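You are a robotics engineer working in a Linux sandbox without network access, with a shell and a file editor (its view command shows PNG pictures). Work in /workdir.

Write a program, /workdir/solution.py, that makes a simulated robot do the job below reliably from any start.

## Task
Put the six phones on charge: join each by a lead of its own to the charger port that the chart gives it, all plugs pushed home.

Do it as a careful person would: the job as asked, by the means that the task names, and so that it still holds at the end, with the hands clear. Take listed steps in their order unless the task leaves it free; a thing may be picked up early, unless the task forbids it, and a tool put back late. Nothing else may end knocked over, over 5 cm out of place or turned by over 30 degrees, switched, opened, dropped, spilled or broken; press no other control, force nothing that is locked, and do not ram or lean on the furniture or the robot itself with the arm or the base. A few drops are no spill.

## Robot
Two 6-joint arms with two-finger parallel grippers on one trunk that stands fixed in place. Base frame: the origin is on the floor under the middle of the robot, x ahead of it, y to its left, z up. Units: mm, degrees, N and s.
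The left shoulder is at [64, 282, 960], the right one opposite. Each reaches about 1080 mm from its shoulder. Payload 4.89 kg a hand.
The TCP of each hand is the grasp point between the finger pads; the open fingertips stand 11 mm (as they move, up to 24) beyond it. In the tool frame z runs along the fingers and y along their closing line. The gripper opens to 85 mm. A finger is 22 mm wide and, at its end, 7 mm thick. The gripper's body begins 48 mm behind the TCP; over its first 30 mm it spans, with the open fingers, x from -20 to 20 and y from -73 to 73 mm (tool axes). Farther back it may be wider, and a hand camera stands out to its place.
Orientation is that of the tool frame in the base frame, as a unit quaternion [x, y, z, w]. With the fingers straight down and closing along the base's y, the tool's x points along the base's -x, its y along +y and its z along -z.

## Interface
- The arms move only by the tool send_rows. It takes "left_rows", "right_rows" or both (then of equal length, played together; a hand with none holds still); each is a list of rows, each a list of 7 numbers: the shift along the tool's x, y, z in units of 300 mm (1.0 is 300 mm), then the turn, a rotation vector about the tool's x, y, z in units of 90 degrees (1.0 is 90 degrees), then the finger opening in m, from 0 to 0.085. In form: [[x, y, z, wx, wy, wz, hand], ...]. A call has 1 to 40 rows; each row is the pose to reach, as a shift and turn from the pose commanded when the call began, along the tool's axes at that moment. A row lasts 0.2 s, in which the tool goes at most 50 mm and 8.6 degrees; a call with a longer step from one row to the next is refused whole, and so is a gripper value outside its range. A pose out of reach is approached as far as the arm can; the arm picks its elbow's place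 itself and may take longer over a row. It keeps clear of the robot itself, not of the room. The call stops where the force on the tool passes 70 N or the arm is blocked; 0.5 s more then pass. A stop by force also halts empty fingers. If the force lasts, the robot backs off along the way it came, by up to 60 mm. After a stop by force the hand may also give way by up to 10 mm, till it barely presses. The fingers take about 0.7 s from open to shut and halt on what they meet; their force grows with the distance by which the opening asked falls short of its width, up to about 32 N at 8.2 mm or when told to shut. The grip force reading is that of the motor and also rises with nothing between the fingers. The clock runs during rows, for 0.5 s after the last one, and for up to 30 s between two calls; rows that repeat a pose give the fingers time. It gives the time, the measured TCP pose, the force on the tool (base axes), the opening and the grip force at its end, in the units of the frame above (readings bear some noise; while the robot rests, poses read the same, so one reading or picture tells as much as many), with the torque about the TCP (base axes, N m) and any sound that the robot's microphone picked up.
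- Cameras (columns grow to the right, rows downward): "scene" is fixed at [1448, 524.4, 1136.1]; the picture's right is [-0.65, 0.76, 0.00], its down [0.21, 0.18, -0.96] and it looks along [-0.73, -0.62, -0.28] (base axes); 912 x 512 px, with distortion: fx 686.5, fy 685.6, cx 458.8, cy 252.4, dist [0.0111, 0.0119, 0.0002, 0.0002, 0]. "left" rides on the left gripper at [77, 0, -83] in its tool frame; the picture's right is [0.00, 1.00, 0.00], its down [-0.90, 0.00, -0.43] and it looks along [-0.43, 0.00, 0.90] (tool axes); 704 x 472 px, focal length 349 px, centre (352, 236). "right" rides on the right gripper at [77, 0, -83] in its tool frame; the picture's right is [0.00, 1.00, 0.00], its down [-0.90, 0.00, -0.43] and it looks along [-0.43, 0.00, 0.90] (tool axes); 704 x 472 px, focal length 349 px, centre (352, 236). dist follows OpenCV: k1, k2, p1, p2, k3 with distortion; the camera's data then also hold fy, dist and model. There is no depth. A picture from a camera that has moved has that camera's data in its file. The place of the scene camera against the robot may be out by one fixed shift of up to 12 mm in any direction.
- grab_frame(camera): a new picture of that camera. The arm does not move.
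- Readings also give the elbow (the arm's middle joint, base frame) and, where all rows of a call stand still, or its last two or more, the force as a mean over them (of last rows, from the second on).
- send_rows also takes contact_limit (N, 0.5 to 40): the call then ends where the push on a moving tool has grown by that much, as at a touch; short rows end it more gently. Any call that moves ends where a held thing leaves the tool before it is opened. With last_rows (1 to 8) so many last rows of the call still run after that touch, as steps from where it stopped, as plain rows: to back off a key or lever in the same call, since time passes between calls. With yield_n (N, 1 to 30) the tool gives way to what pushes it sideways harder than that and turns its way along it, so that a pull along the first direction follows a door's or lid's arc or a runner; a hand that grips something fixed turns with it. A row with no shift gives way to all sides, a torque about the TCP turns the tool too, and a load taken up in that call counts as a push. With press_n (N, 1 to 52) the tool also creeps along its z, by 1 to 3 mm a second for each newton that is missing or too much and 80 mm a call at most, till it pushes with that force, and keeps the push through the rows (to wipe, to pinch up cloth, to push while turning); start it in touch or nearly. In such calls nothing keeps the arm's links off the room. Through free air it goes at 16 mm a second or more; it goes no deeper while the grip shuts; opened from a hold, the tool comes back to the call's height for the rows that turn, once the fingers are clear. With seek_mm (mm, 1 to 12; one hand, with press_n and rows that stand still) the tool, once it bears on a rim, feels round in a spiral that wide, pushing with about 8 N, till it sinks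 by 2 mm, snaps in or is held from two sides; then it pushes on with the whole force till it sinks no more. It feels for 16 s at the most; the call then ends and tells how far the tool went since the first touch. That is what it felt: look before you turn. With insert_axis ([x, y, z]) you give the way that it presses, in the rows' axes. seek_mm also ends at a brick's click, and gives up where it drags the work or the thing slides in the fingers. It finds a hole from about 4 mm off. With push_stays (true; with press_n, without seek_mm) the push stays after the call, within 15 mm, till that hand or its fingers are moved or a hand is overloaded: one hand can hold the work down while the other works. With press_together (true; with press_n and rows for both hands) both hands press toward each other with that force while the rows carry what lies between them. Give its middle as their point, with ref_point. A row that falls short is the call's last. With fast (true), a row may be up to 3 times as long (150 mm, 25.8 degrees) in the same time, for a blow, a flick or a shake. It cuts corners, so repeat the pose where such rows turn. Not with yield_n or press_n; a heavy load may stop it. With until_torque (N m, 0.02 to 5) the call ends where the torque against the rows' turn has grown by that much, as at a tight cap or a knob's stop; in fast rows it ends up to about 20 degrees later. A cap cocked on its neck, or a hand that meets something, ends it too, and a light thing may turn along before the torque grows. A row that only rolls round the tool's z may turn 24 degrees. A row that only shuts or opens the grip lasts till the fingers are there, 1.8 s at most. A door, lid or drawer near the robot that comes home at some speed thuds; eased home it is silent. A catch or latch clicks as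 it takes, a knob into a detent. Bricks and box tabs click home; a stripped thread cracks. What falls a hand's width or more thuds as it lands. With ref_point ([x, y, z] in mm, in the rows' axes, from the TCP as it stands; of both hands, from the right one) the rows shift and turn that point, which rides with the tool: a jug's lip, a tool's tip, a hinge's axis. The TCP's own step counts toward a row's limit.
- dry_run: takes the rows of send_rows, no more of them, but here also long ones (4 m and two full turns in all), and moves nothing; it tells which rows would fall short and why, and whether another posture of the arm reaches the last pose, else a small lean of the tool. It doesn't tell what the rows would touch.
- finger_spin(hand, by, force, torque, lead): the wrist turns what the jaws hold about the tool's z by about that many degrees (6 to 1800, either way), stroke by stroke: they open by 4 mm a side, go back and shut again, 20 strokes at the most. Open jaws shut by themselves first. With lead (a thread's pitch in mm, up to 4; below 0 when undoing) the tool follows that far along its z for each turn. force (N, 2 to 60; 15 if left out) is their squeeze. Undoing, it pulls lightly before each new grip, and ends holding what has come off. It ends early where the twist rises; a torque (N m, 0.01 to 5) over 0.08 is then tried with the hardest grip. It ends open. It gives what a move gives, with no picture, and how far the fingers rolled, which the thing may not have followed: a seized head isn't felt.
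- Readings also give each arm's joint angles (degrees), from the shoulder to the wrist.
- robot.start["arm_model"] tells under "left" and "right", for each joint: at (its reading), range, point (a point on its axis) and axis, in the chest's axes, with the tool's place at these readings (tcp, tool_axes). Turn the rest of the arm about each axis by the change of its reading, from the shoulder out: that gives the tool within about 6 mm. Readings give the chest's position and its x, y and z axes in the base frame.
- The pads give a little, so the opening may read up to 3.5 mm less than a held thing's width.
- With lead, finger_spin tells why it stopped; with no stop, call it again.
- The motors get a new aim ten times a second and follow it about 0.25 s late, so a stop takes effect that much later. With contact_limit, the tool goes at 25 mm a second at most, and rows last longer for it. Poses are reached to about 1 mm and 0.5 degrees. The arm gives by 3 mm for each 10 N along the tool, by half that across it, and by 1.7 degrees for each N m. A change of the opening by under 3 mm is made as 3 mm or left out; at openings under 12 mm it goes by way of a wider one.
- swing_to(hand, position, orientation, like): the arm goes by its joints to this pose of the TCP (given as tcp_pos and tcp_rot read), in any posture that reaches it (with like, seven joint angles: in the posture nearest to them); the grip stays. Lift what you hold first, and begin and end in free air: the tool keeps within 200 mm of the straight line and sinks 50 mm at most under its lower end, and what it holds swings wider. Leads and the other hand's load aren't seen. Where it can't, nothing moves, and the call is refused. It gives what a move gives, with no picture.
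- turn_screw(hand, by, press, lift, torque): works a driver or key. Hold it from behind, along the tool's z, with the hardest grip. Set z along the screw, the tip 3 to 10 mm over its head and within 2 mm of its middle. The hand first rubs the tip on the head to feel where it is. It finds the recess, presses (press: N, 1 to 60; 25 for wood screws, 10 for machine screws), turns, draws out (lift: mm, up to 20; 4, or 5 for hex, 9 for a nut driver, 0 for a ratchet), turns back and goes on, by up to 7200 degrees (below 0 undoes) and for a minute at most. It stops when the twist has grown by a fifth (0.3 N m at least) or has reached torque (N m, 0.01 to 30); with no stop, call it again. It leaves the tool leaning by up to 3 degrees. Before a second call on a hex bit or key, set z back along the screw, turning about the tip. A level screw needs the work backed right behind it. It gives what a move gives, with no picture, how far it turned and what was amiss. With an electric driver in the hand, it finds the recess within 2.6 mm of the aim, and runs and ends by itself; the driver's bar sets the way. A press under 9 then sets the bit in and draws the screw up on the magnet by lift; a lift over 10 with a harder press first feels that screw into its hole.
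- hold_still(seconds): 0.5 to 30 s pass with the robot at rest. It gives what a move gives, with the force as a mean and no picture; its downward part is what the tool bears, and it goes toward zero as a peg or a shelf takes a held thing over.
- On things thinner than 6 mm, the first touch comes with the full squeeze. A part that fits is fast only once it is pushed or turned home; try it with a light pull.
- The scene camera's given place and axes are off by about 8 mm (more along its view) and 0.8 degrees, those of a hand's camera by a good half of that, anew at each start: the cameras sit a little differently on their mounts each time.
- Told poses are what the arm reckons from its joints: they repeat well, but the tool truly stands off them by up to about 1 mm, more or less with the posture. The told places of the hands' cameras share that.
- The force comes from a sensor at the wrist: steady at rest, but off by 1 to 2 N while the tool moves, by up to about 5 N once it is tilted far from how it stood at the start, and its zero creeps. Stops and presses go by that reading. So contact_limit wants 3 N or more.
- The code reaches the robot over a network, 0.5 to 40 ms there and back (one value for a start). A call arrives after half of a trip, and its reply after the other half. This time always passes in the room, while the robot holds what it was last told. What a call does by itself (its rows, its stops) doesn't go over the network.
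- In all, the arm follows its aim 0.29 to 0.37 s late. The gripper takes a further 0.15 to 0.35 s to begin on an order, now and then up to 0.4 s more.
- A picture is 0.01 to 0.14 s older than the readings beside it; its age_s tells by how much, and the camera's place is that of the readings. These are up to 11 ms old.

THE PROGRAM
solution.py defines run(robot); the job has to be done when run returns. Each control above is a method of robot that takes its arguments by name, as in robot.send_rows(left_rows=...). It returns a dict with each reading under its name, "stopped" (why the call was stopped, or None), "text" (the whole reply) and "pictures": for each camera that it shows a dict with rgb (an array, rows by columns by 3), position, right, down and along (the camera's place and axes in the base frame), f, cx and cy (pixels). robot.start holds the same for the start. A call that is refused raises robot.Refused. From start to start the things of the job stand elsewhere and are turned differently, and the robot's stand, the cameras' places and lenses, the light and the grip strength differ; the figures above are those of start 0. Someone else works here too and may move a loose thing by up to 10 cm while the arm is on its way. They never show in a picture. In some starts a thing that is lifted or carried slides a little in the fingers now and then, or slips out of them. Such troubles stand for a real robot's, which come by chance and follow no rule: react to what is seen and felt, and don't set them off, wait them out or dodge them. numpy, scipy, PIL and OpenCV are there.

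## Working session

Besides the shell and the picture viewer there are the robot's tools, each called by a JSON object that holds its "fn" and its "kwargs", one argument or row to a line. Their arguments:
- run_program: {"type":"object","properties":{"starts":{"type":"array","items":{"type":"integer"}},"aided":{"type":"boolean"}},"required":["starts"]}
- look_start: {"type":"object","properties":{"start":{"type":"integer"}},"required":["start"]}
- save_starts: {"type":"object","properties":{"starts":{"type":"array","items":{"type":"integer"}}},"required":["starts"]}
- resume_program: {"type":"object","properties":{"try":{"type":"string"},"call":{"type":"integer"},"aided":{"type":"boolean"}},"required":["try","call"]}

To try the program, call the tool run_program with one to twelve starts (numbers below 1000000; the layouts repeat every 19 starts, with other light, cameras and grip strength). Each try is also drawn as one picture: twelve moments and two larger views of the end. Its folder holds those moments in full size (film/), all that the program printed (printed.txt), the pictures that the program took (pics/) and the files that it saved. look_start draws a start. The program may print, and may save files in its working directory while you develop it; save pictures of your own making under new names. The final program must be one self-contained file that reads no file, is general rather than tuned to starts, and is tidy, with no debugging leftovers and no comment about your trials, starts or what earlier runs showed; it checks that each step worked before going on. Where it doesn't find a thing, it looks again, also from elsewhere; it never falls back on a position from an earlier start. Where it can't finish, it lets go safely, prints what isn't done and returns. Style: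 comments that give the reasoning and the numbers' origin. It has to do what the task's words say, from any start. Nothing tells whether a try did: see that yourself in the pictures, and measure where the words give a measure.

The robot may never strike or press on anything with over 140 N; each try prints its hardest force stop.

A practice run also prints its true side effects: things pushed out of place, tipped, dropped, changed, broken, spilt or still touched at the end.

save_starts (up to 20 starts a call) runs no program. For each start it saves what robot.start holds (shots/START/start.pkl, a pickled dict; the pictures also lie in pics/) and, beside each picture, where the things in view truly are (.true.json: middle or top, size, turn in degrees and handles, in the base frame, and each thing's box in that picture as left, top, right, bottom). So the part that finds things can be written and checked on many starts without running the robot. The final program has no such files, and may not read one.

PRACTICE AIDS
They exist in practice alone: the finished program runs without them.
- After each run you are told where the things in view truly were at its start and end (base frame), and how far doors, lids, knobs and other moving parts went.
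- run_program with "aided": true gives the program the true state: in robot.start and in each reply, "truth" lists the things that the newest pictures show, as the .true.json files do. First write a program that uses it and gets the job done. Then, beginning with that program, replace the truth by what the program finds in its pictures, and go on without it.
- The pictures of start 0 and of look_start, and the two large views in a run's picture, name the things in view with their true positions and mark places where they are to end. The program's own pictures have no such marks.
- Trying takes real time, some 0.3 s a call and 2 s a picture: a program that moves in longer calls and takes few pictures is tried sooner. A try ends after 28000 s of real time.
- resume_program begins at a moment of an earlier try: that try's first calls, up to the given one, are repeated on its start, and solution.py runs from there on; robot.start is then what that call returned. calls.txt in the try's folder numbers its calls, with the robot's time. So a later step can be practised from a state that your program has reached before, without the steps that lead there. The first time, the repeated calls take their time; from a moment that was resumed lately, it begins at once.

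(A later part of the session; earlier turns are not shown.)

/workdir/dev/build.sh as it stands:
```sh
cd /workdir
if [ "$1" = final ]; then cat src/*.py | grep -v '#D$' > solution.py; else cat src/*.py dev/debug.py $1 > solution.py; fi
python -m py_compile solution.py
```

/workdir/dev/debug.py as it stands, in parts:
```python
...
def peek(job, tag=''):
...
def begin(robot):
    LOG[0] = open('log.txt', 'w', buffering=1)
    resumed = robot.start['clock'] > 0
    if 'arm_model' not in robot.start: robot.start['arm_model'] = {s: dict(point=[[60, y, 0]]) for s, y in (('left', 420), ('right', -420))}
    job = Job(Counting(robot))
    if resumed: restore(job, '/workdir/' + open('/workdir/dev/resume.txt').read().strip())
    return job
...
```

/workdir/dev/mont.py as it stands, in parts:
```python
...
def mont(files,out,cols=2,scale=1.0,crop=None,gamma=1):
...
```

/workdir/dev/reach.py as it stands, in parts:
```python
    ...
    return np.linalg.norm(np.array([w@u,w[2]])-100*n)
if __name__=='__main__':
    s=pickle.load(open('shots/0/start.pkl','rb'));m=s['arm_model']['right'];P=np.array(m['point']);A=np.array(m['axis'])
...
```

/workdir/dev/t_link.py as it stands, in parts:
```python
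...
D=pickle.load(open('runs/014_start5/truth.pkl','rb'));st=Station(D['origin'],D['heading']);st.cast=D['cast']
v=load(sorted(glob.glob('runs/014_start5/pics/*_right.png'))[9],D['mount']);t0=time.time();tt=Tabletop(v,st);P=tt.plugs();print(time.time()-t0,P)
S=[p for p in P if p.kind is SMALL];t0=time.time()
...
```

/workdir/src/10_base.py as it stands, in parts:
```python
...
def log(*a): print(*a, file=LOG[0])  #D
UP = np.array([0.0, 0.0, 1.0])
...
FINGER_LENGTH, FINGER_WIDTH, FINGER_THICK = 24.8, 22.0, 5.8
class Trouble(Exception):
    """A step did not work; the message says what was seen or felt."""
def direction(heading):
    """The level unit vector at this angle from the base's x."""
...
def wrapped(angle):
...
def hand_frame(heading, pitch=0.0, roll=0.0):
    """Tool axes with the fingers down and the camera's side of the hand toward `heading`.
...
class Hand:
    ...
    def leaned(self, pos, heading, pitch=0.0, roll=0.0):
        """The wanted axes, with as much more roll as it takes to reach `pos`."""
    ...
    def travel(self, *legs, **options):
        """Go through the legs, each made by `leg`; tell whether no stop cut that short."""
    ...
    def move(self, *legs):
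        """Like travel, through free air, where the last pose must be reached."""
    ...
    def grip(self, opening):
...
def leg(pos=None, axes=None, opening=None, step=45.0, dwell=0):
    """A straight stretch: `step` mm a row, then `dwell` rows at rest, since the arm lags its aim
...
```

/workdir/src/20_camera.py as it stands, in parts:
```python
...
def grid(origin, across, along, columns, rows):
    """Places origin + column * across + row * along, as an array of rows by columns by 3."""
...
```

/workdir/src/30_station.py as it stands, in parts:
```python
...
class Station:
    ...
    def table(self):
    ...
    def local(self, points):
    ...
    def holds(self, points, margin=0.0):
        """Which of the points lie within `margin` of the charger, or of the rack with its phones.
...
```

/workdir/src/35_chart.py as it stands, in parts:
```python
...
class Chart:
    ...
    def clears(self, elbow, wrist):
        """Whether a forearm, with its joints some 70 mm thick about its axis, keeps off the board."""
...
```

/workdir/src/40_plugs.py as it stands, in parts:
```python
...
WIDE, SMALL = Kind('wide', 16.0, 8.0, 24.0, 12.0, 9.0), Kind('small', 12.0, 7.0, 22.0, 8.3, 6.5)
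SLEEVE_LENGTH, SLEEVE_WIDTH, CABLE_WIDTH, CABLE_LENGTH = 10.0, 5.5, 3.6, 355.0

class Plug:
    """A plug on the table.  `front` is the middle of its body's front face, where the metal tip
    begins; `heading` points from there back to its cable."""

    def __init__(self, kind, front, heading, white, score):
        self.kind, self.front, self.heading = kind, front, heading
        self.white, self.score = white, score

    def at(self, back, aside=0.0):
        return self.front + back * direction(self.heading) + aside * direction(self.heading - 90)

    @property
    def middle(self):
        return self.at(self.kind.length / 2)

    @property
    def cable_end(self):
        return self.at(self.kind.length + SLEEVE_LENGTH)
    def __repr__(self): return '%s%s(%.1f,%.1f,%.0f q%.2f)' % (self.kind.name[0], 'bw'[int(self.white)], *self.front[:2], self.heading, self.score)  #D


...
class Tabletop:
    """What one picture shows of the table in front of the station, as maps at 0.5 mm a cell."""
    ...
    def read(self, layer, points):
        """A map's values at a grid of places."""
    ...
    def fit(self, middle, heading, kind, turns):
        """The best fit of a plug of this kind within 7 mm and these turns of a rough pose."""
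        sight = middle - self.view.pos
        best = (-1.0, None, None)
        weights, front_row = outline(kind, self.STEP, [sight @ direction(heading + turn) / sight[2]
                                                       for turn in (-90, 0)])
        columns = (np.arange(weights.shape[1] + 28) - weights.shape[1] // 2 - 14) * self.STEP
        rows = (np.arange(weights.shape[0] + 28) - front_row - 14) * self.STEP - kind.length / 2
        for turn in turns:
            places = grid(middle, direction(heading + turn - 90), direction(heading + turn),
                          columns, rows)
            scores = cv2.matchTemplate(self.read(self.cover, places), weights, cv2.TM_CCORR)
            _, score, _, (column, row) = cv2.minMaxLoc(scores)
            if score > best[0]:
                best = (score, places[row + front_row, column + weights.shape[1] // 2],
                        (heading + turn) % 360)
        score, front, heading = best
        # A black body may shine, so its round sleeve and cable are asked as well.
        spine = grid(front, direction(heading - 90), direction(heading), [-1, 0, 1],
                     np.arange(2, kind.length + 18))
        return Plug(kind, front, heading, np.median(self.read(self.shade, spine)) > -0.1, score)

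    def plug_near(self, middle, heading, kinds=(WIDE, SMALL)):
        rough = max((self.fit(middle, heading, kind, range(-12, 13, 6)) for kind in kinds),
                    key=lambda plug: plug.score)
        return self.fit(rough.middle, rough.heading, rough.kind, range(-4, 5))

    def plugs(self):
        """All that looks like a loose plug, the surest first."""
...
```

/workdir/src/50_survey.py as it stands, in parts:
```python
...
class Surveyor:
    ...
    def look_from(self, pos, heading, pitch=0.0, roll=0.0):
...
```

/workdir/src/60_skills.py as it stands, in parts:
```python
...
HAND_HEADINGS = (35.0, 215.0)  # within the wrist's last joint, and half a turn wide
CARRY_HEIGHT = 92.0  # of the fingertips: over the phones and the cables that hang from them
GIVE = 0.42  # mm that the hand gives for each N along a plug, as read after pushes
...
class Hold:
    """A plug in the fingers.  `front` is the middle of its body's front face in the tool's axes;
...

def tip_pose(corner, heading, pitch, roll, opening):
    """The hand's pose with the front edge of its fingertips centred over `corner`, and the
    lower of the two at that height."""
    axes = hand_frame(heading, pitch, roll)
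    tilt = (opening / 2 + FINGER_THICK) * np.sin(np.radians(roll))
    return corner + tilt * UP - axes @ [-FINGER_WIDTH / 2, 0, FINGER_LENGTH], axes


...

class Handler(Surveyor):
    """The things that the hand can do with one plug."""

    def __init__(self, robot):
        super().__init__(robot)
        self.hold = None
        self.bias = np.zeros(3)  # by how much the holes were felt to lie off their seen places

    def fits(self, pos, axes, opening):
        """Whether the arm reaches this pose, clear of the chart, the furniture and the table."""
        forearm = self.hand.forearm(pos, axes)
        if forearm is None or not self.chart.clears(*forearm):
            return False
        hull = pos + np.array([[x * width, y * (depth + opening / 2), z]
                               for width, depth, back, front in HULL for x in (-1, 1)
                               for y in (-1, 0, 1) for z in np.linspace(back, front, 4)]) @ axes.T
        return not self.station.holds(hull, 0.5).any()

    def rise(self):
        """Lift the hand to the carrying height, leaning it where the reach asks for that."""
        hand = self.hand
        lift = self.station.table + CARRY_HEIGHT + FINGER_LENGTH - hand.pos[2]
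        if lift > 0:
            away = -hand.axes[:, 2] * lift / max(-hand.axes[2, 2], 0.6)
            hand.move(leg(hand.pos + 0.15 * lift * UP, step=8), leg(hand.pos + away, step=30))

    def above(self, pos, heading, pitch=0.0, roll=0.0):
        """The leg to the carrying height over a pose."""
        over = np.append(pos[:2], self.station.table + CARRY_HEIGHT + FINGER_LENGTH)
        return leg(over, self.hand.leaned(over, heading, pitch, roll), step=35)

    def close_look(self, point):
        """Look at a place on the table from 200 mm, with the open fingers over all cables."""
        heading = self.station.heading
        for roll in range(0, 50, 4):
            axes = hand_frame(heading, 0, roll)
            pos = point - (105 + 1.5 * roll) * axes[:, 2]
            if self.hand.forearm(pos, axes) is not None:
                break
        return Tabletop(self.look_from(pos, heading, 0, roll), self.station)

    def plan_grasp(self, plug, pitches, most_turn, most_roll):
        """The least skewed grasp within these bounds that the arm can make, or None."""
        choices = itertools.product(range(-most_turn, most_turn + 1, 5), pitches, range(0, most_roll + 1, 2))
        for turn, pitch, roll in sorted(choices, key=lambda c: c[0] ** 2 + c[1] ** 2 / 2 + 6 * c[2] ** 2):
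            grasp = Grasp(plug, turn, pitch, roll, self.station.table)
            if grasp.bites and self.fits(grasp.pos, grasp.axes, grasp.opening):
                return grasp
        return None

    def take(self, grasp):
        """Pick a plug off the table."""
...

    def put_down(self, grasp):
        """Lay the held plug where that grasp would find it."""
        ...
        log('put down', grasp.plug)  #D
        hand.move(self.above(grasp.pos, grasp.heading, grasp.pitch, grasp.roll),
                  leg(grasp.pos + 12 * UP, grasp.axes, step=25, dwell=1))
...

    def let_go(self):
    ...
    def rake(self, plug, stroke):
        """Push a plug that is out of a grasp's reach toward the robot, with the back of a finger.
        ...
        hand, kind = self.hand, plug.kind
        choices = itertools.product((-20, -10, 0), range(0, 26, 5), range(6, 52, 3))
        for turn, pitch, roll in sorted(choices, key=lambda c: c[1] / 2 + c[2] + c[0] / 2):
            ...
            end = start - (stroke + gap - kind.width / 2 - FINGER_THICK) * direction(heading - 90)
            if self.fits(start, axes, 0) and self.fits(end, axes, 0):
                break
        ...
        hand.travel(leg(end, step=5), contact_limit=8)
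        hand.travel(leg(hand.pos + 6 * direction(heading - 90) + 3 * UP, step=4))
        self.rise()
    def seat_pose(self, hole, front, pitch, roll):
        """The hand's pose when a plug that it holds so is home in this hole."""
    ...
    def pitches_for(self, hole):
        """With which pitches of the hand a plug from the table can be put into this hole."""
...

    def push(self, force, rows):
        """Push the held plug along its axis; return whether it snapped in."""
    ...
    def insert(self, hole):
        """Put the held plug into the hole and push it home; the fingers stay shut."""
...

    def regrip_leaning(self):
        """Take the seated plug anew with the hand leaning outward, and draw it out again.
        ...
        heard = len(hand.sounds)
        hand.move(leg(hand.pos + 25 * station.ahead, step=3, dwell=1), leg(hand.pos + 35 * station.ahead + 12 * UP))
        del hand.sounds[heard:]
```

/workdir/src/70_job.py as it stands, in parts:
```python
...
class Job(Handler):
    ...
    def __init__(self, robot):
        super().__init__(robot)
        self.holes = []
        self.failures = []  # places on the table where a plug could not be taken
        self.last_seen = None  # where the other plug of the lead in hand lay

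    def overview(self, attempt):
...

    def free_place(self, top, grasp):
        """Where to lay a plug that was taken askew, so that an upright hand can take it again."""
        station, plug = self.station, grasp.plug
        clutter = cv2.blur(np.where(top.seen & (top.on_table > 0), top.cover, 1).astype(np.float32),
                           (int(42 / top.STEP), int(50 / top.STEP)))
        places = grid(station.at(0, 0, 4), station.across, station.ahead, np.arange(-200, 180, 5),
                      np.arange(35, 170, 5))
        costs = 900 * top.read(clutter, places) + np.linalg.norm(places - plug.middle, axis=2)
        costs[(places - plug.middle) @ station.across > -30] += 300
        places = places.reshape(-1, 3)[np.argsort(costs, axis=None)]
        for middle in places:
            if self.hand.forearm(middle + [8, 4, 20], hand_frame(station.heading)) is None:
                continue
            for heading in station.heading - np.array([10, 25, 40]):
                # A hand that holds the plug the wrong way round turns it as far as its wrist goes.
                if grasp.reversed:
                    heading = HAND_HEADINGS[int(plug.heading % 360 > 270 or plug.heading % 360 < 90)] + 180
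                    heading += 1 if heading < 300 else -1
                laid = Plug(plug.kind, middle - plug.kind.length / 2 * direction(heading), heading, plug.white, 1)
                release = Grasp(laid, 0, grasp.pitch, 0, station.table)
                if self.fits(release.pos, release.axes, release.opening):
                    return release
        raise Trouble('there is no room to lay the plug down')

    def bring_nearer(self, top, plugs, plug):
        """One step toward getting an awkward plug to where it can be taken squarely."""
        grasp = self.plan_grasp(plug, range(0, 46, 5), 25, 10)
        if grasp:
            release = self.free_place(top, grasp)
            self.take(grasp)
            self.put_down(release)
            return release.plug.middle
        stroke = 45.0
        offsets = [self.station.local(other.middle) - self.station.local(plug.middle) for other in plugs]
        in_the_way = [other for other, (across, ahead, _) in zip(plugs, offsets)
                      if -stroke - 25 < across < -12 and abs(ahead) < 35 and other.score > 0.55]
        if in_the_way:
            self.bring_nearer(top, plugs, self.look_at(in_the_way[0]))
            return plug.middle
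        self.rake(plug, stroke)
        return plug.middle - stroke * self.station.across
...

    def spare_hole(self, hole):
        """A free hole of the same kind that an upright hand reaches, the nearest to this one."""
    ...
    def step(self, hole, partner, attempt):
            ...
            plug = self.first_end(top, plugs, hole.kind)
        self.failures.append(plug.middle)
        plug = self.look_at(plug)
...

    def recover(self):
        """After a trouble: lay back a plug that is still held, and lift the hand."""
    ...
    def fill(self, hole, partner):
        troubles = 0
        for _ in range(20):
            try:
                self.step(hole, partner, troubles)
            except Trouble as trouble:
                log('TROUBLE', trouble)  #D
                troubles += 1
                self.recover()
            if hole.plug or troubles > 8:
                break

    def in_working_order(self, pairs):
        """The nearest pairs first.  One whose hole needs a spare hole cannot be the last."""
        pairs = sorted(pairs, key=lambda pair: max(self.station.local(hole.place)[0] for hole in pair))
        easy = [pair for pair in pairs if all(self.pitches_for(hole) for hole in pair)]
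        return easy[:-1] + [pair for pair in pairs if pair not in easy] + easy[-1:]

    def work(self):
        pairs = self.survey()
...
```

```bash
cd /workdir; cat > dev/p.py <<'E'
"""montage by call number: p.py RUN n n .. [RUN n ..] [-c -s --crop -g]"""
import sys,glob,re,argparse; sys.path.insert(0,'/workdir/dev')
def pic(run,call):
    run='/workdir/runs/'+run
    grabs=[int(l.split()[1]) for l in open(run+'/log.txt') if l.startswith('  picture')]
    files=sorted(glob.glob(run+'/pics/*_right.png'),key=lambda f:int(f.split('/')[-1].split('_')[0]))
    return files[len(files)-len(grabs)+grabs.index(call)]
if __name__=='__main__':
    from mont import mont
    a=argparse.ArgumentParser();a.add_argument('items',nargs='+');a.add_argument('-c',type=int,default=3);a.add_argument('-s',type=float,default=.6);a.add_argument('--crop',type=int,nargs=4);a.add_argument('-g',type=float,default=1);a=a.parse_args()
    files=[]
    for i in a.items:
        if i.isdigit(): files.append(pic(run,int(i)))
        elif i.endswith('.png'): files.append(i)
        else: run=i
    mont(files,'/workdir/tmp/m.png',a.c,a.s,a.crop,a.g)
E
python dev/p.py 016_start0 34 108 runs/011_start0/pics/008_right.png runs/011_start0/pics/012_right.png 015_start0 23 42 -c 3 -s 1.3 --crop 200 100 520 440 -g 0.7
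```

```text
(no output)
```

View /workdir/tmp/m.png

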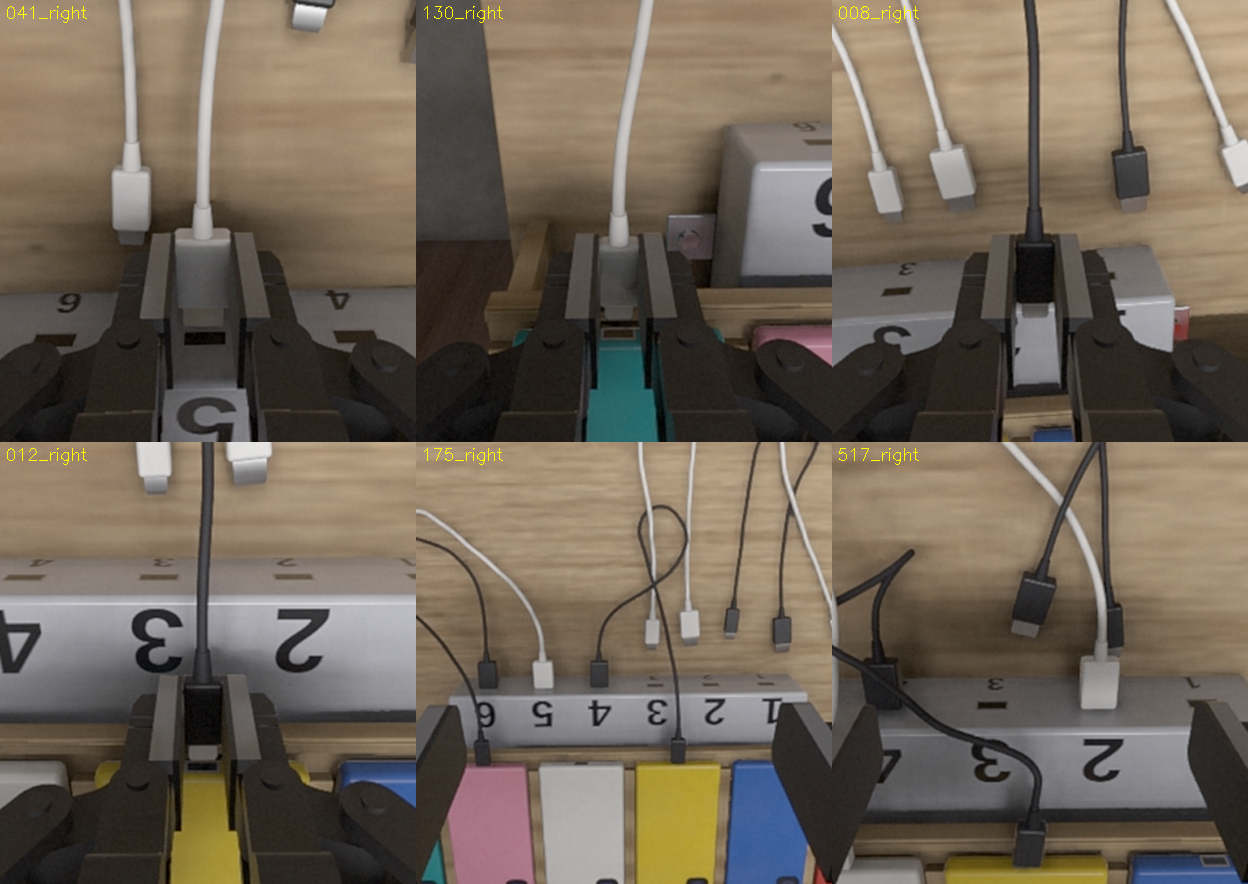

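```bash
cd /workdir; python - <<'E'
def sub(s,a,b,new):
    i=s.index(a);j=s.index(b,i) if b else len(s);return s[:i]+new+s[j:]
p='src/40_plugs.py';s=open(p).read()
s=sub(s,'class Plug:','    @property\n    def middle','''class Plug:
    """A plug on the table.  `front` is the middle of its body's front face, where the metal tip
    begins; `heading` points from there back to its cable, which may prop that end up by `tilt`."""

    def __init__(self, kind, front, heading, white, score, tilt=0.0):
        self.kind, self.front, self.heading, self.tilt = kind, front, heading, tilt
        self.white, self.score = white, score

    def at(self, back):
        return self.front + back * hand_frame(self.heading, self.tilt)[:, 0]

''')
s=s.replace('''        best = (-1.0, None, None)
''','''        fits = []
''').replace('''            if score > best[0]:
                best = (score, places[row + front_row, column + weights.shape[1] // 2],
                        (heading + turn) % 360)
        score, front, heading = best
''','''            fits.append((score, *places[row + front_row, column + weights.shape[1] // 2], turn))
        # The mean over the fits that are nearly as good as the best is finer than their steps.
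        fits = np.array(fits)
        score = fits[:, 0].max()
        *front, turn = np.average(fits[:, 1:], 0, np.maximum(fits[:, 0] - score + 0.015, 0))
        front, heading = np.array(front), (heading + turn) % 360
''').replace("range(-4, 5))","range(-5, 6))")
s+='''

def in_space(plug, eye, other, other_eye):
    """A plug's true height and tilt, from how it appears on the table to two eyes.

    To each eye, the plug's axis lies in one plane with its image; the two planes cross in it.
    """
    normal, other_normal = (np.cross(seen.front - at, direction(seen.heading))
                            for seen, at in ((plug, eye), (other, other_eye)))
    axis = np.cross(normal, other_normal)
    axis *= np.sign(axis @ direction(plug.heading)) / np.linalg.norm(axis)
    sight = plug.front - eye
    front = eye + sight * ((other_eye - eye) @ other_normal) / (sight @ other_normal)
    return Plug(plug.kind, front, np.degrees(np.arctan2(axis[1], axis[0])) % 360, plug.white,
                min(plug.score, other.score), np.degrees(np.arcsin(axis[2])))
'''
s=s.replace("q%.2f)' % (self.kind.name[0], 'bw'[int(self.white)], *self.front[:2], self.heading, self.score)","q%.2f%s)' % (self.kind.name[0], 'bw'[int(self.white)], *self.front[:2], self.heading, self.score, ' z%.1f t%.1f' % (self.front[2], self.tilt) if self.tilt else '')").replace("(%.1f,%.1f,%.0f q","(%.0f,%.0f,%.0f q")
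open(p,'w').write(s)

p='src/60_skills.py';s=open(p).read()
s=sub(s,'def tip_pose','class Handler','''FINGER_FRONT = np.array([-FINGER_WIDTH / 2, 0, FINGER_LENGTH])  # between the tips' front corners


def tip_pose(corner, axes, opening, floor):
    """The TCP that brings the fingertips' front corners to either side of `corner`, but raised
    as far as it takes to keep all their corners above `floor`."""
    lowest = min((axes @ [x * FINGER_WIDTH, y * (opening / 2 + FINGER_THICK), 0])[2]
                 for x in (0, 1) for y in (-1, 1))
    return corner + max(0, floor - corner[2] - lowest) * UP - axes @ FINGER_FRONT


class Grasp:
    """A way to take a plug by its flanks: with this turn, pitch and roll against the plug."""

    def __init__(self, plug, turn, pitch, roll, table):
        self.plug, self.turn, self.pitch, self.roll = plug, turn, pitch, roll
        kind, skew = plug.kind, np.radians(abs(turn))
        self.heading = HAND_HEADINGS[0] + (plug.heading + turn - HAND_HEADINGS[0]) % 180
        self.reversed = abs(wrapped(self.heading - plug.heading)) > 90
        self.opening = kind.width * np.cos(skew) + 30 * np.sin(skew) + 8
        tilt = -plug.tilt if self.reversed else plug.tilt
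        self.axes = hand_frame(self.heading, pitch + tilt, roll)
        # The fingers stay 3 mm short of the plug's front, and more where they lean over it.
        lead = min(3 + 18 * np.tan(np.radians(pitch)), kind.length / 2) - kind.length / 2
        corner = plug.middle + hand_frame(self.heading, tilt) @ [lead, 0, kind.height / 2 - 0.4]
        self.pos = tip_pose(corner, self.axes, self.opening, table + 0.4)
        # When rolled, the upper finger must still meet 3 mm of the flank.
        raised = ((self.opening + kind.width) / 2 + FINGER_THICK) * np.sin(np.radians(roll))
        self.bites = raised < kind.height - 3


''')
s=s.replace('''        self.hold = None
        self.bias = np.zeros(3)  # by how much the holes were felt to lie off their seen places
''','''        self.holes = []
        self.hold = self.source = None  # what the hand holds, and the grasp that took it
        self.bias = 0.0  # by how much the holes were felt to lie across from their seen places
''')
s=s.replace('''clear of the chart, the furniture and the table."""''','''clear of the chart, furniture and seated plugs."""''')
s=s.replace('''        return not self.station.holds(hull, 0.5).any()
''','''        for hole in self.holes:
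            if hole.plug:
                spine = hole.place + np.arange(0, hole.kind.length + 9, 4)[:, None] * self.station.ahead
                x, y, z = abs((spine - pos) @ axes - [0, 0, FINGER_LENGTH]).T
                girth = np.where(np.arange(len(spine)) * 4 < hole.kind.length + 2, hole.kind.width, 5) / 2
                if ((x < FINGER_WIDTH / 2 + 1) & (y < opening / 2 + FINGER_THICK + girth + z / 8)).any():
                    return False
        return not self.station.holds(hull, 0.5).any()
''')
s=sub(s,'    def rise(self)','    def above','''    def rise(self, **options):
        """Lift the hand along its fingers to the carrying height; tell whether it got there."""
        hand = self.hand
        lift = self.station.table + CARRY_HEIGHT + FINGER_LENGTH - hand.pos[2]
        away = -hand.axes[:, 2] * lift / max(-hand.axes[2, 2], 0.6)
        return lift <= 0 or hand.travel(leg(hand.pos + min(lift, 10) * UP, step=5),
                                        leg(hand.pos + away, step=30), **options)

''')
s=sub(s,'    def close_look','    def plan_grasp','''    def close_look(self, point, aside=0.0):
        """Look at a place on the table from 200 mm, with the open fingers over all cables."""
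        heading = self.station.heading
        for roll in range(0, 50, 4):
            axes = hand_frame(heading, 0, roll)
            pos = point + aside * self.station.across - (105 + 1.5 * roll) * axes[:, 2]
            if self.hand.forearm(pos, axes) is not None:
                break
        return Tabletop(self.look_from(pos, heading, 0, roll), self.station)

''')
s=sub(s,'    def take(self','    def put_down','''    def take(self, grasp, top):
        """Pick a plug off the table; `top` is a close view of it."""
        hand, kind = self.hand, grasp.plug.kind
        log('take', grasp.plug, grasp.turn, grasp.pitch, grasp.roll)  #D
        # The fingers come down shut, where the least is seen beside the plug.  They slide over it
        # and open only there, and so push aside any cable that hangs or lies above it.
        sideways, along = direction(grasp.heading - 90), direction(grasp.heading)
        over = grasp.pos + (kind.height + 1.5) * UP

        def clutter(offset):
            patch = grid(grasp.plug.middle + offset * sideways, sideways, along, range(-8, 9), range(-16, 20))
            return (top.read(top.cover, patch).mean() + abs(offset) / 400
                    + (not self.fits(over + offset * sideways, grasp.axes, 0)))

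        offset = min((-16, 16, -22, 22, -28, 28, 0), key=clutter)
        entry = over + offset * sideways
        hand.move(leg(entry - 85 * grasp.axes[:, 2], grasp.axes, 0, dwell=2),
                  leg(entry - 35 * grasp.axes[:, 2], step=30))
        hand.travel(leg(entry, step=5, dwell=1), leg(over, step=5, dwell=1), contact_limit=5)
        log('  entry', offset, hand.pos - over)  #D
        if np.linalg.norm(hand.pos - over) > 4:
            raise Trouble('the way to the %s plug is barred' % kind.name)
        hand.grip(grasp.opening)
        if not hand.travel(leg(grasp.pos, step=2), contact_limit=4):
            # They stand on something; if that is a cable, they can pass over it and still bite.
            if hand.pos[2] - grasp.pos[2] > CABLE_WIDTH + 1:
                raise Trouble('something lies beside the %s plug' % kind.name)
            hand.travel(leg(hand.pos + 0.4 * UP))
        hand.grip(0)
        if hand.gap > kind.width + 2.2 and hand.pos[2] < grasp.pos[2] + 2:
            # A cable is caught along with the plug: take the plug above it.
            hand.grip(grasp.opening)
            hand.travel(leg(grasp.pos + CABLE_WIDTH * UP))
            hand.grip(0)
        if not -1.5 < hand.gap - kind.width < 2.2:
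            raise Trouble('the fingers closed to %.1f mm on the %s plug' % (hand.gap, kind.name))
        # The pads turn the plug about its middle until it lies square between them.
        along = hand_frame(0, grasp.pitch).T @ direction(0)
        front = hand.axes.T @ (grasp.plug.middle - hand.pos) * [1, 0, 1] - kind.length / 2 * along
        log('hold', front, hand.gap)  #D
        if not self.rise(contact_limit=6) and hand.gap > 5:
            hand.travel(leg(grasp.pos + 3 * UP, step=5), contact_limit=4)
            raise Trouble('the %s plug is caught under something' % kind.name)
        self.hold, self.source = Hold(grasp.plug, front, grasp.pitch), grasp
        if abs(hand.gap - kind.width) > 1.5:
            raise Trouble('the %s plug does not sit square in the fingers' % kind.name)

''')
s=sub(s,'        choices = itertools.product((-20','            if self.fits(start','''        choices = itertools.product(range(60, 116, 5), range(0, 26, 5), range(6, 52, 3))
        for heading, pitch, roll in sorted(choices, key=lambda c: abs(
                c[0] - min(plug.heading, 100) + 15) + c[1] / 2 + c[2]):
            skew = np.radians(abs(wrapped(heading - plug.heading)))
            gap = (kind.width / 2 + 20 * np.sin(skew) + kind.height * np.tan(np.radians(roll))
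                   + FINGER_THICK + 4)
            axes, away = hand_frame(heading, pitch, roll), direction(heading - 90)
            start = tip_pose(plug.middle - 8 * direction(heading) + gap * away - 4 * UP, axes, 0,
                             self.station.table + 1.2)
            end = start - (stroke + gap - kind.width / 2 - FINGER_THICK) * away
''')
s=s.replace("leg(hand.pos + 6 * direction(heading - 90) + 3 * UP, step=4)","leg(hand.pos + 6 * away + 3 * UP, step=4)")
s=sub(s,'    def push(self','    def regrip_leaning','''    def push(self, force, stretch):
        """Push the held plug along its axis during this leg; return whether it snapped in."""
        hand, heard, ahead = self.hand, len(self.hand.sounds), self.station.ahead
        hand.travel(stretch, press_n=force, insert_axis=[float(x) for x in hand.aim_axes.T @ -ahead])
        # The commanded pose now lies deeper than the hand, by what the arm gives.
        hand.aim = hand.pos - GIVE * (hand.force @ ahead) * ahead
        return any('snap' in sound for sound in hand.sounds[heard:])

    def push_home(self, hole):
        """Push home a plug whose tip is in the hole; return whether it snapped in.

        The snap takes some 16 N.  A plug that is more than 3 degrees askew jams half way, so the
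        hand then rocks about the opening, mostly so as to raise a plug's nose.
        """
        hand, station = self.hand, self.station
        if self.push(22, leg(dwell=6)):
            return True
        pos, axes = hand.pos, hand.axes
        for pitch, roll in ((0, 4), (0, -4), (-4, 0), (-8, 0), (4, 0), (0, 0)):
            turn = Rotation.from_rotvec(pitch * station.across + roll * station.ahead, degrees=True)
            to, to_axes = hole.place + turn.apply(pos - hole.place), turn.as_matrix() @ axes
            forearm = hand.forearm(to, to_axes)
            if forearm is not None and self.chart.clears(*forearm):
                slack = hand.aim + hand.aim_axes @ self.hold.front - (to + to_axes @ self.hold.front)
                snapped = self.push(22, leg(to + (slack @ station.ahead) * station.ahead, to_axes, step=1.5, dwell=3))
                log('  rock', pitch, roll, 'depth %.1f' % self.depth_in(hole), snapped)  #D
                if snapped:
                    return True
        return False

    def depth_in(self, hole):
        front = self.hand.pos + self.hand.axes @ self.hold.front
        return self.hold.kind.tip_length - (front - hole.place) @ self.station.ahead

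    def insert(self, hole):
        """Put the held plug into the hole and push it home; the fingers stay shut."""
        hand, station, hold = self.hand, self.station, self.hold
        seat, axes = self.seat_pose(hole, hold.front, hold.pitch, hold.roll)
        before = seat + self.bias * station.across + (hold.kind.tip_length + 4) * station.ahead
        log('insert', hole.name, seat, self.bias)  #D
        # The plug comes straight down just in front of the hole, so that it cannot drive a cable
        # before it; but it passes beside one that hangs from a phone above, and then nudges that.
        entry = before + 3 * station.ahead
        for other in self.holes:
            apart = (hole.place - other.place) @ station.across
            if other.plug and abs(apart) < 24 and other.place[2] > hole.place[2] + 10:
                entry += (np.copysign(24, apart) - apart) * station.across
        hand.move(self.above(entry, station.heading, hold.pitch, hold.roll), leg(dwell=1),
                  leg(entry + 20 * UP, hand.leaned(entry, station.heading, hold.pitch, hold.roll), step=20))
        if not hand.travel(leg(entry, step=5, dwell=1), leg(before, axes, step=5, dwell=1), contact_limit=6):
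            raise Trouble('the way to %s is barred' % hole.name)
        self.peek()  #D
        # An opening's funnel takes a plug from 1.1 mm off, so tries 1.6 mm apart leave no gap.
        for aside, up in ((0, 0), (1, 0), (-1, 0), (0, 1), (0, -1), (1, 1), (-1, 1), (1, -1), (-1, -1)):
            if aside or up:
                self.draw_back(before)
                hand.move(leg(before + 1.6 * (aside * station.across + up * UP), axes, dwell=1))
            # A light push tells the hole from its rim; a phone slides back up to 2 mm under it.
            snapped = self.push(10, leg(dwell=6))
            log('  try', aside, up, 'depth %.1f' % self.depth_in(hole), snapped)  #D
            if snapped or self.depth_in(hole) > 2.2 and self.push_home(hole):
                self.bias += 0.5 * np.clip((hand.pos - seat) @ station.across - self.bias, -2, 2)
                hand.travel(leg(hand.pos, step=4, dwell=1))
                log('SEATED', hole.name, (aside, up), 'off', hand.pos - seat, 'F', hand.force)  #D
                return
            if self.depth_in(hole) > 4 or self.depth_in(hole) < -2:
                break
        self.peek('failed')  #D
        self.draw_back(entry)
        raise Trouble('the plug does not go into %s' % hole.name)

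    def draw_back(self, to):
        """Take the plug straight out of a hole, as far as `to` lies in front of it."""
        ahead = self.station.ahead
        self.hand.travel(leg(self.hand.pos + ((to - self.hand.pos) @ ahead) * ahead, step=6, dwell=1))

''')
s=s.replace('''        hand.move(leg(hand.pos + 25 * station.ahead, step=3, dwell=1), leg(hand.pos + 35 * station.ahead + 12 * UP))
        del hand.sounds[heard:]
''','''        hand.move(leg(hand.pos + 22 * station.ahead, step=3, dwell=1))
        del hand.sounds[heard:]
''')
s=s.replace('''        hand.move(self.above(grasp.pos, grasp.heading, grasp.pitch, grasp.roll),''','''        hand.move(self.above(grasp.pos, grasp.heading, grasp.pitch, grasp.roll), leg(dwell=1),''')
open(p,'w').write(s)

p='src/70_job.py';s=open(p).read()
s=s.replace("        self.holes = []\n        self.failures","        self.failures")
s=sub(s,'    def free_place','    def spare_hole','''    def free_place(self, top, grasp):
        """Where to lay the plug of this grasp, so that an upright hand can take it again."""
        station, plug = self.station, grasp.plug
        clutter = cv2.blur(np.where(top.seen & (top.on_table > 0), top.cover, 1).astype(np.float32),
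                           (int(42 / top.STEP), int(50 / top.STEP)))
        places = grid(station.at(0, 0, plug.kind.height / 2), station.across, station.ahead,
                      np.arange(-200, 180, 5), np.arange(35, 170, 5))
        distances = np.linalg.norm(places - plug.middle, axis=2)
        costs = 900 * top.read(clutter, places) + distances + 300 * (distances < 30)
        for hole in self.holes:
            if hole.kind is WIDE and (hole.plug or plug.kind is SMALL):
                costs += 150 * self.before_port(hole, places)
        for middle in places.reshape(-1, 3)[np.argsort(costs, axis=None)]:
            if self.hand.forearm(middle + [0, 4, 20], hand_frame(station.heading, 0, 1)) is None:
                continue
            for heading in station.heading - np.array([5, 20, 35]):
                # A hand that holds the plug the wrong way round turns it as far as its wrist goes.
                if grasp.reversed:
                    heading = HAND_HEADINGS[0] - 1 if plug.heading > 270 or plug.heading < 90 else HAND_HEADINGS[1] + 1
                laid = Plug(plug.kind, middle - plug.kind.length / 2 * direction(heading), heading, plug.white, 1)
                release = Grasp(laid, 0, grasp.pitch, 0, station.table)
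                if self.fits(release.pos, release.axes, release.opening):
                    return release
        raise Trouble('there is no room to lay the plug down')

    def before_port(self, port, places):
        """Which of these places a plug in that port would put out of the fingers' reach."""
        offsets = places - port.place
        return (abs(offsets @ self.station.across) < 22) & (offsets @ self.station.ahead < 58)

    def move_aside(self, top, plugs, plug, close):
        """One step toward getting an awkward plug to where it can be taken squarely.
        Returns where it should be now."""
        grasp = self.plan_grasp(plug, range(0, 46, 5), 25, 10)
        if grasp:
            release = self.free_place(top, grasp)
            self.take(grasp, close)
            self.put_down(release)
            return release.plug.middle
        stroke = 45.0
        offsets = [self.station.local(other.middle) - self.station.local(plug.middle) for other in plugs]
        in_the_way = [other for other, (across, ahead, _) in zip(plugs, offsets)
                      if -stroke - 25 < across < -12 and abs(ahead) < 35 and other.score > 0.55]
        if in_the_way:
            self.move_aside(top, plugs, *self.look_at(in_the_way[0]))
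            return plug.middle
        self.rake(plug, stroke)
        return plug.middle - stroke * self.station.across

    def look_at(self, plug):
        """The plug as two close pictures show it now, and the one of them that is from above."""
        views = [self.close_look(plug.middle, aside) for aside in (-125, 0)]
        slanted, seen = (view.plug_near(plug.middle, plug.heading, [plug.kind]) for view in views)
        solid = in_space(seen, views[1].view.pos, slanted, views[0].view.pos)
        log('close', seen, slanted, solid)  #D
        for t in self.truth:  #D
            if 'plug' in t['name'] and np.linalg.norm(t['centre'] - seen.middle) < 15: log('   truth', t['name'], t['centre'] - solid.at((seen.kind.length - seen.kind.tip_length) / 2), (t['yaw'] - 90) % 360, 'tilt', 90 - t['tilt'])  #D
        if seen.score < 0.4:
            raise Trouble('the %s plug is not where it was seen' % plug.kind.name)
        # Within the method's scatter, or where one picture is unclear, the plug is taken to lie flat.
        seen.front[2] = self.station.table + plug.kind.height / 2
        if solid.score > 0.55 and 2 < solid.tilt < 30:
            seen.tilt = solid.tilt
        return seen, views[1]

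''')
s=sub(s,'        self.failures.append(plug.middle)','    def recover','''            # A loose plug right before the port would end up under the one that goes in there.
            for other in plugs:
                if other is not plug and other.score > 0.55 and self.before_port(hole, other.middle):
                    self.move_aside(top, plugs, *self.look_at(other))
                    return
        self.failures.append(plug.middle)
        plug, close = self.look_at(plug)
        target = hole if self.pitches_for(hole) else self.spare_hole(hole)
        grasp = self.plan_grasp(plug, self.pitches_for(target), 10, 6)
        if grasp is None or grasp.reversed:
            place = self.move_aside(top, plugs, plug, close)
            self.last_seen = place if partner.plug else self.last_seen
        else:
            self.take(grasp, close)
            self.insert(target)
            if target is not hole:
                self.regrip_leaning()
                self.insert(hole)
            hole.plug = plug
            self.let_go()
        self.failures.pop()

''')
s=sub(s,'    def in_working_order','    def work','''    def in_working_order(self, pairs):
        """The nearest port first.  A pair that needs a spare hole cannot be the last."""
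        pairs = sorted(pairs, key=lambda pair: self.station.local(pair[0].place)[0])
        easy = [pair for pair in pairs if all(self.pitches_for(hole) for hole in pair)]
        return [pair for pair in pairs if pair not in easy[-1:]] + easy[-1:]

''')
s=s.replace('''        troubles = 0
        for _ in range(20):
            try:''','''        troubles = 0
        for _ in range(20):
            if hole.plug or troubles > 8:
                break
            try:''').replace('''                self.recover()
            if hole.plug or troubles > 8:
                break
''','''                self.recover()
''')
open(p,'w').write(s)
E
cat > dev/s.sh <<'E'
# short view of a run's log: s.sh RUN [from-regex]
awk -v re="${2:-=====}" '$0~re{f=1} f' /workdir/runs/$1/log.txt | awk '/^    [rl] /||/^overview/||/^ends/||/^ \[/||/^hold/{next} /picture/{printf "[%s]",$2;next} /^-- state/{printf "S%s ",$3;next} /  try/{printf " t%s",$5;next} /  rock/{printf " r%s,%s:%s",$2,$3,$5;next} /  entry/{printf " e%s ",$2;next} /^insert/{printf " insert ";next} /^close/{printf "%s %s %s %s %s",$2,$3,$5,$8,$9;next} /truth/{printf " T%s ",$NF;next} /^take/{printf " take %s,%s,%s",$(NF-2),$(NF-1),$NF;next} /in hand/{sub(/ *in hand */,"");sub(/ \[7.*|\ \[8.*/,"");printf "%s",$0;next} /^SEATED/{sub(/ in the rack/,"");sub(/ F .*/,"");print " " $0;next} {print " " $0}' | tr -s ' '
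E
sh dev/build.sh
```

```text
(no output)
```

{"fn": "run_program", "kwargs": {
  "starts": [0,4],
  "aided": true
}}

```text
start 0: the program ran to its end; ended at 586 s after 329 calls; force stops 0; side effects: ch lead1 a is still touched; picture: runs/017_start0/film.png
truly, at the start (base frame, mm): white charging lead middle [959.0, 71.0, 743.0]; wide white plug middle [1016.0, -26.0, 744.0], turned -160.0 degrees; small white plug middle [985.0, -38.0, 743.0], turned -156.0 degrees; black charging lead middle [918.0, 75.0, 743.0]; wide black plug middle [933.0, -40.0, 744.0], turned -174.0 degrees; small black plug middle [888.0, -30.0, 743.0], turned 176.0 degrees; white charging lead middle [819.0, 74.0, 743.0]; wide white plug middle [851.0, -33.0, 744.0], turned -174.0 degrees; small white plug middle [817.0, -38.0, 743.0], turned -178.0 degrees; black charging lead middle [786.0, 133.0, 743.0]; wide black plug middle [790.0, 19.0, 745.0], turned 170.0 degrees; small black plug middle [754.0, 27.0, 743.0], turned 171.0 degrees; white charging lead middle [724.0, 67.0, 742.0]; wide white plug middle [737.0, -45.0, 744.0], turned 177.0 degrees; small white plug middle [699.0, -43.0, 743.0], turned 177.0 degrees; black charging lead middle [669.0, 177.0, 741.0]
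truly, at the end (base frame, mm): white charging lead middle [956.0, -2.0, 763.0]; wide white plug middle [1045.0, -43.0, 744.0], turned -145.0 degrees; small white plug middle [991.0, -118.0, 809.0], turned 180.0 degrees; black charging lead middle [894.0, 63.0, 744.0]; wide black plug middle [856.0, -45.0, 744.0], turned 155.0 degrees; small black plug middle [886.0, -38.0, 743.0], turned -173.0 degrees; white charging lead middle [868.0, 32.0, 749.0]; wide white plug middle [819.0, -71.0, 766.0], turned 180.0 degrees; small white plug middle [775.0, 10.0, 746.0], turned 141.0 degrees; black charging lead middle [823.0, 0.0, 761.0]; wide black plug middle [771.0, -70.0, 766.0], turned -180.0 degrees; small black plug middle [834.0, -118.0, 809.0], turned -179.0 degrees; white charging lead middle [640.0, 5.0, 766.0]; wide white plug middle [723.0, -70.0, 766.0], turned -180.0 degrees; small white plug middle [600.0, -118.0, 809.0], turned 180.0 degrees; black charging lead middle [637.0, -6.0, 765.0]
ABORT
Not done: ['port 1', 'phone 5 in the rack', 'port 2', 'phone 3 in the rack'] troubles 6 []

start 4: the program ran to its end; ended at 31 s after 24 calls; force stops 0; side effects: none; picture: runs/017_start4/film.png
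truly, at the start (base frame, mm): white charging lead middle [1032.0, -73.0, 742.0]; wide white plug middle [1059.0, -183.0, 744.0], turned -176.0 degrees; small white plug middle [1021.0, -185.0, 743.0], turned -176.0 degrees; black charging lead middle [953.0, 16.0, 742.0]; wide black plug middle [909.0, -88.0, 744.0], turned 147.0 degrees; small black plug middle [877.0, -67.0, 743.0], turned 147.0 degrees; white charging lead middle [805.0, -17.0, 742.0]; wide white plug middle [847.0, -119.0, 744.0], turned -171.0 degrees; small white plug middle [814.0, -132.0, 743.0], turned -172.0 degrees; black charging lead middle [763.0, -13.0, 743.0]; wide black plug middle [767.0, -127.0, 744.0], turned 178.0 degrees; small black plug middle [732.0, -118.0, 743.0], turned 169.0 degrees; white charging lead middle [688.0, -25.0, 742.0]; wide white plug middle [690.0, -138.0, 744.0], turned 172.0 degrees; small white plug middle [653.0, -132.0, 743.0], turned 172.0 degrees; black charging lead middle [563.0, 26.0, 742.0]
truly, at the end (base frame, mm): white charging lead middle [1032.0, -73.0, 742.0]; wide white plug middle [1059.0, -183.0, 744.0], turned -176.0 degrees; small white plug middle [1021.0, -185.0, 743.0], turned -176.0 degrees; black charging lead middle [953.0, 16.0, 742.0]; wide black plug middle [909.0, -88.0, 744.0], turned 147.0 degrees; small black plug middle [877.0, -67.0, 743.0], turned 147.0 degrees; white charging lead middle [805.0, -17.0, 742.0]; wide white plug middle [847.0, -119.0, 744.0], turned -171.0 degrees; small white plug middle [814.0, -132.0, 743.0], turned -172.0 degrees; black charging lead middle [763.0, -13.0, 743.0]; wide black plug middle [767.0, -127.0, 744.0], turned 178.0 degrees; small black plug middle [732.0, -118.0,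 743.0], turned 169.0 degrees; white charging lead middle [688.0, -25.0, 742.0]; wide white plug middle [690.0, -138.0, 744.0], turned 172.0 degrees; small white plug middle [653.0, -132.0, 743.0], turned 172.0 degrees; black charging lead middle [563.0, 26.0, 742.0]
Stopped: the chart cannot be read
Not done: [] troubles 0 []
```

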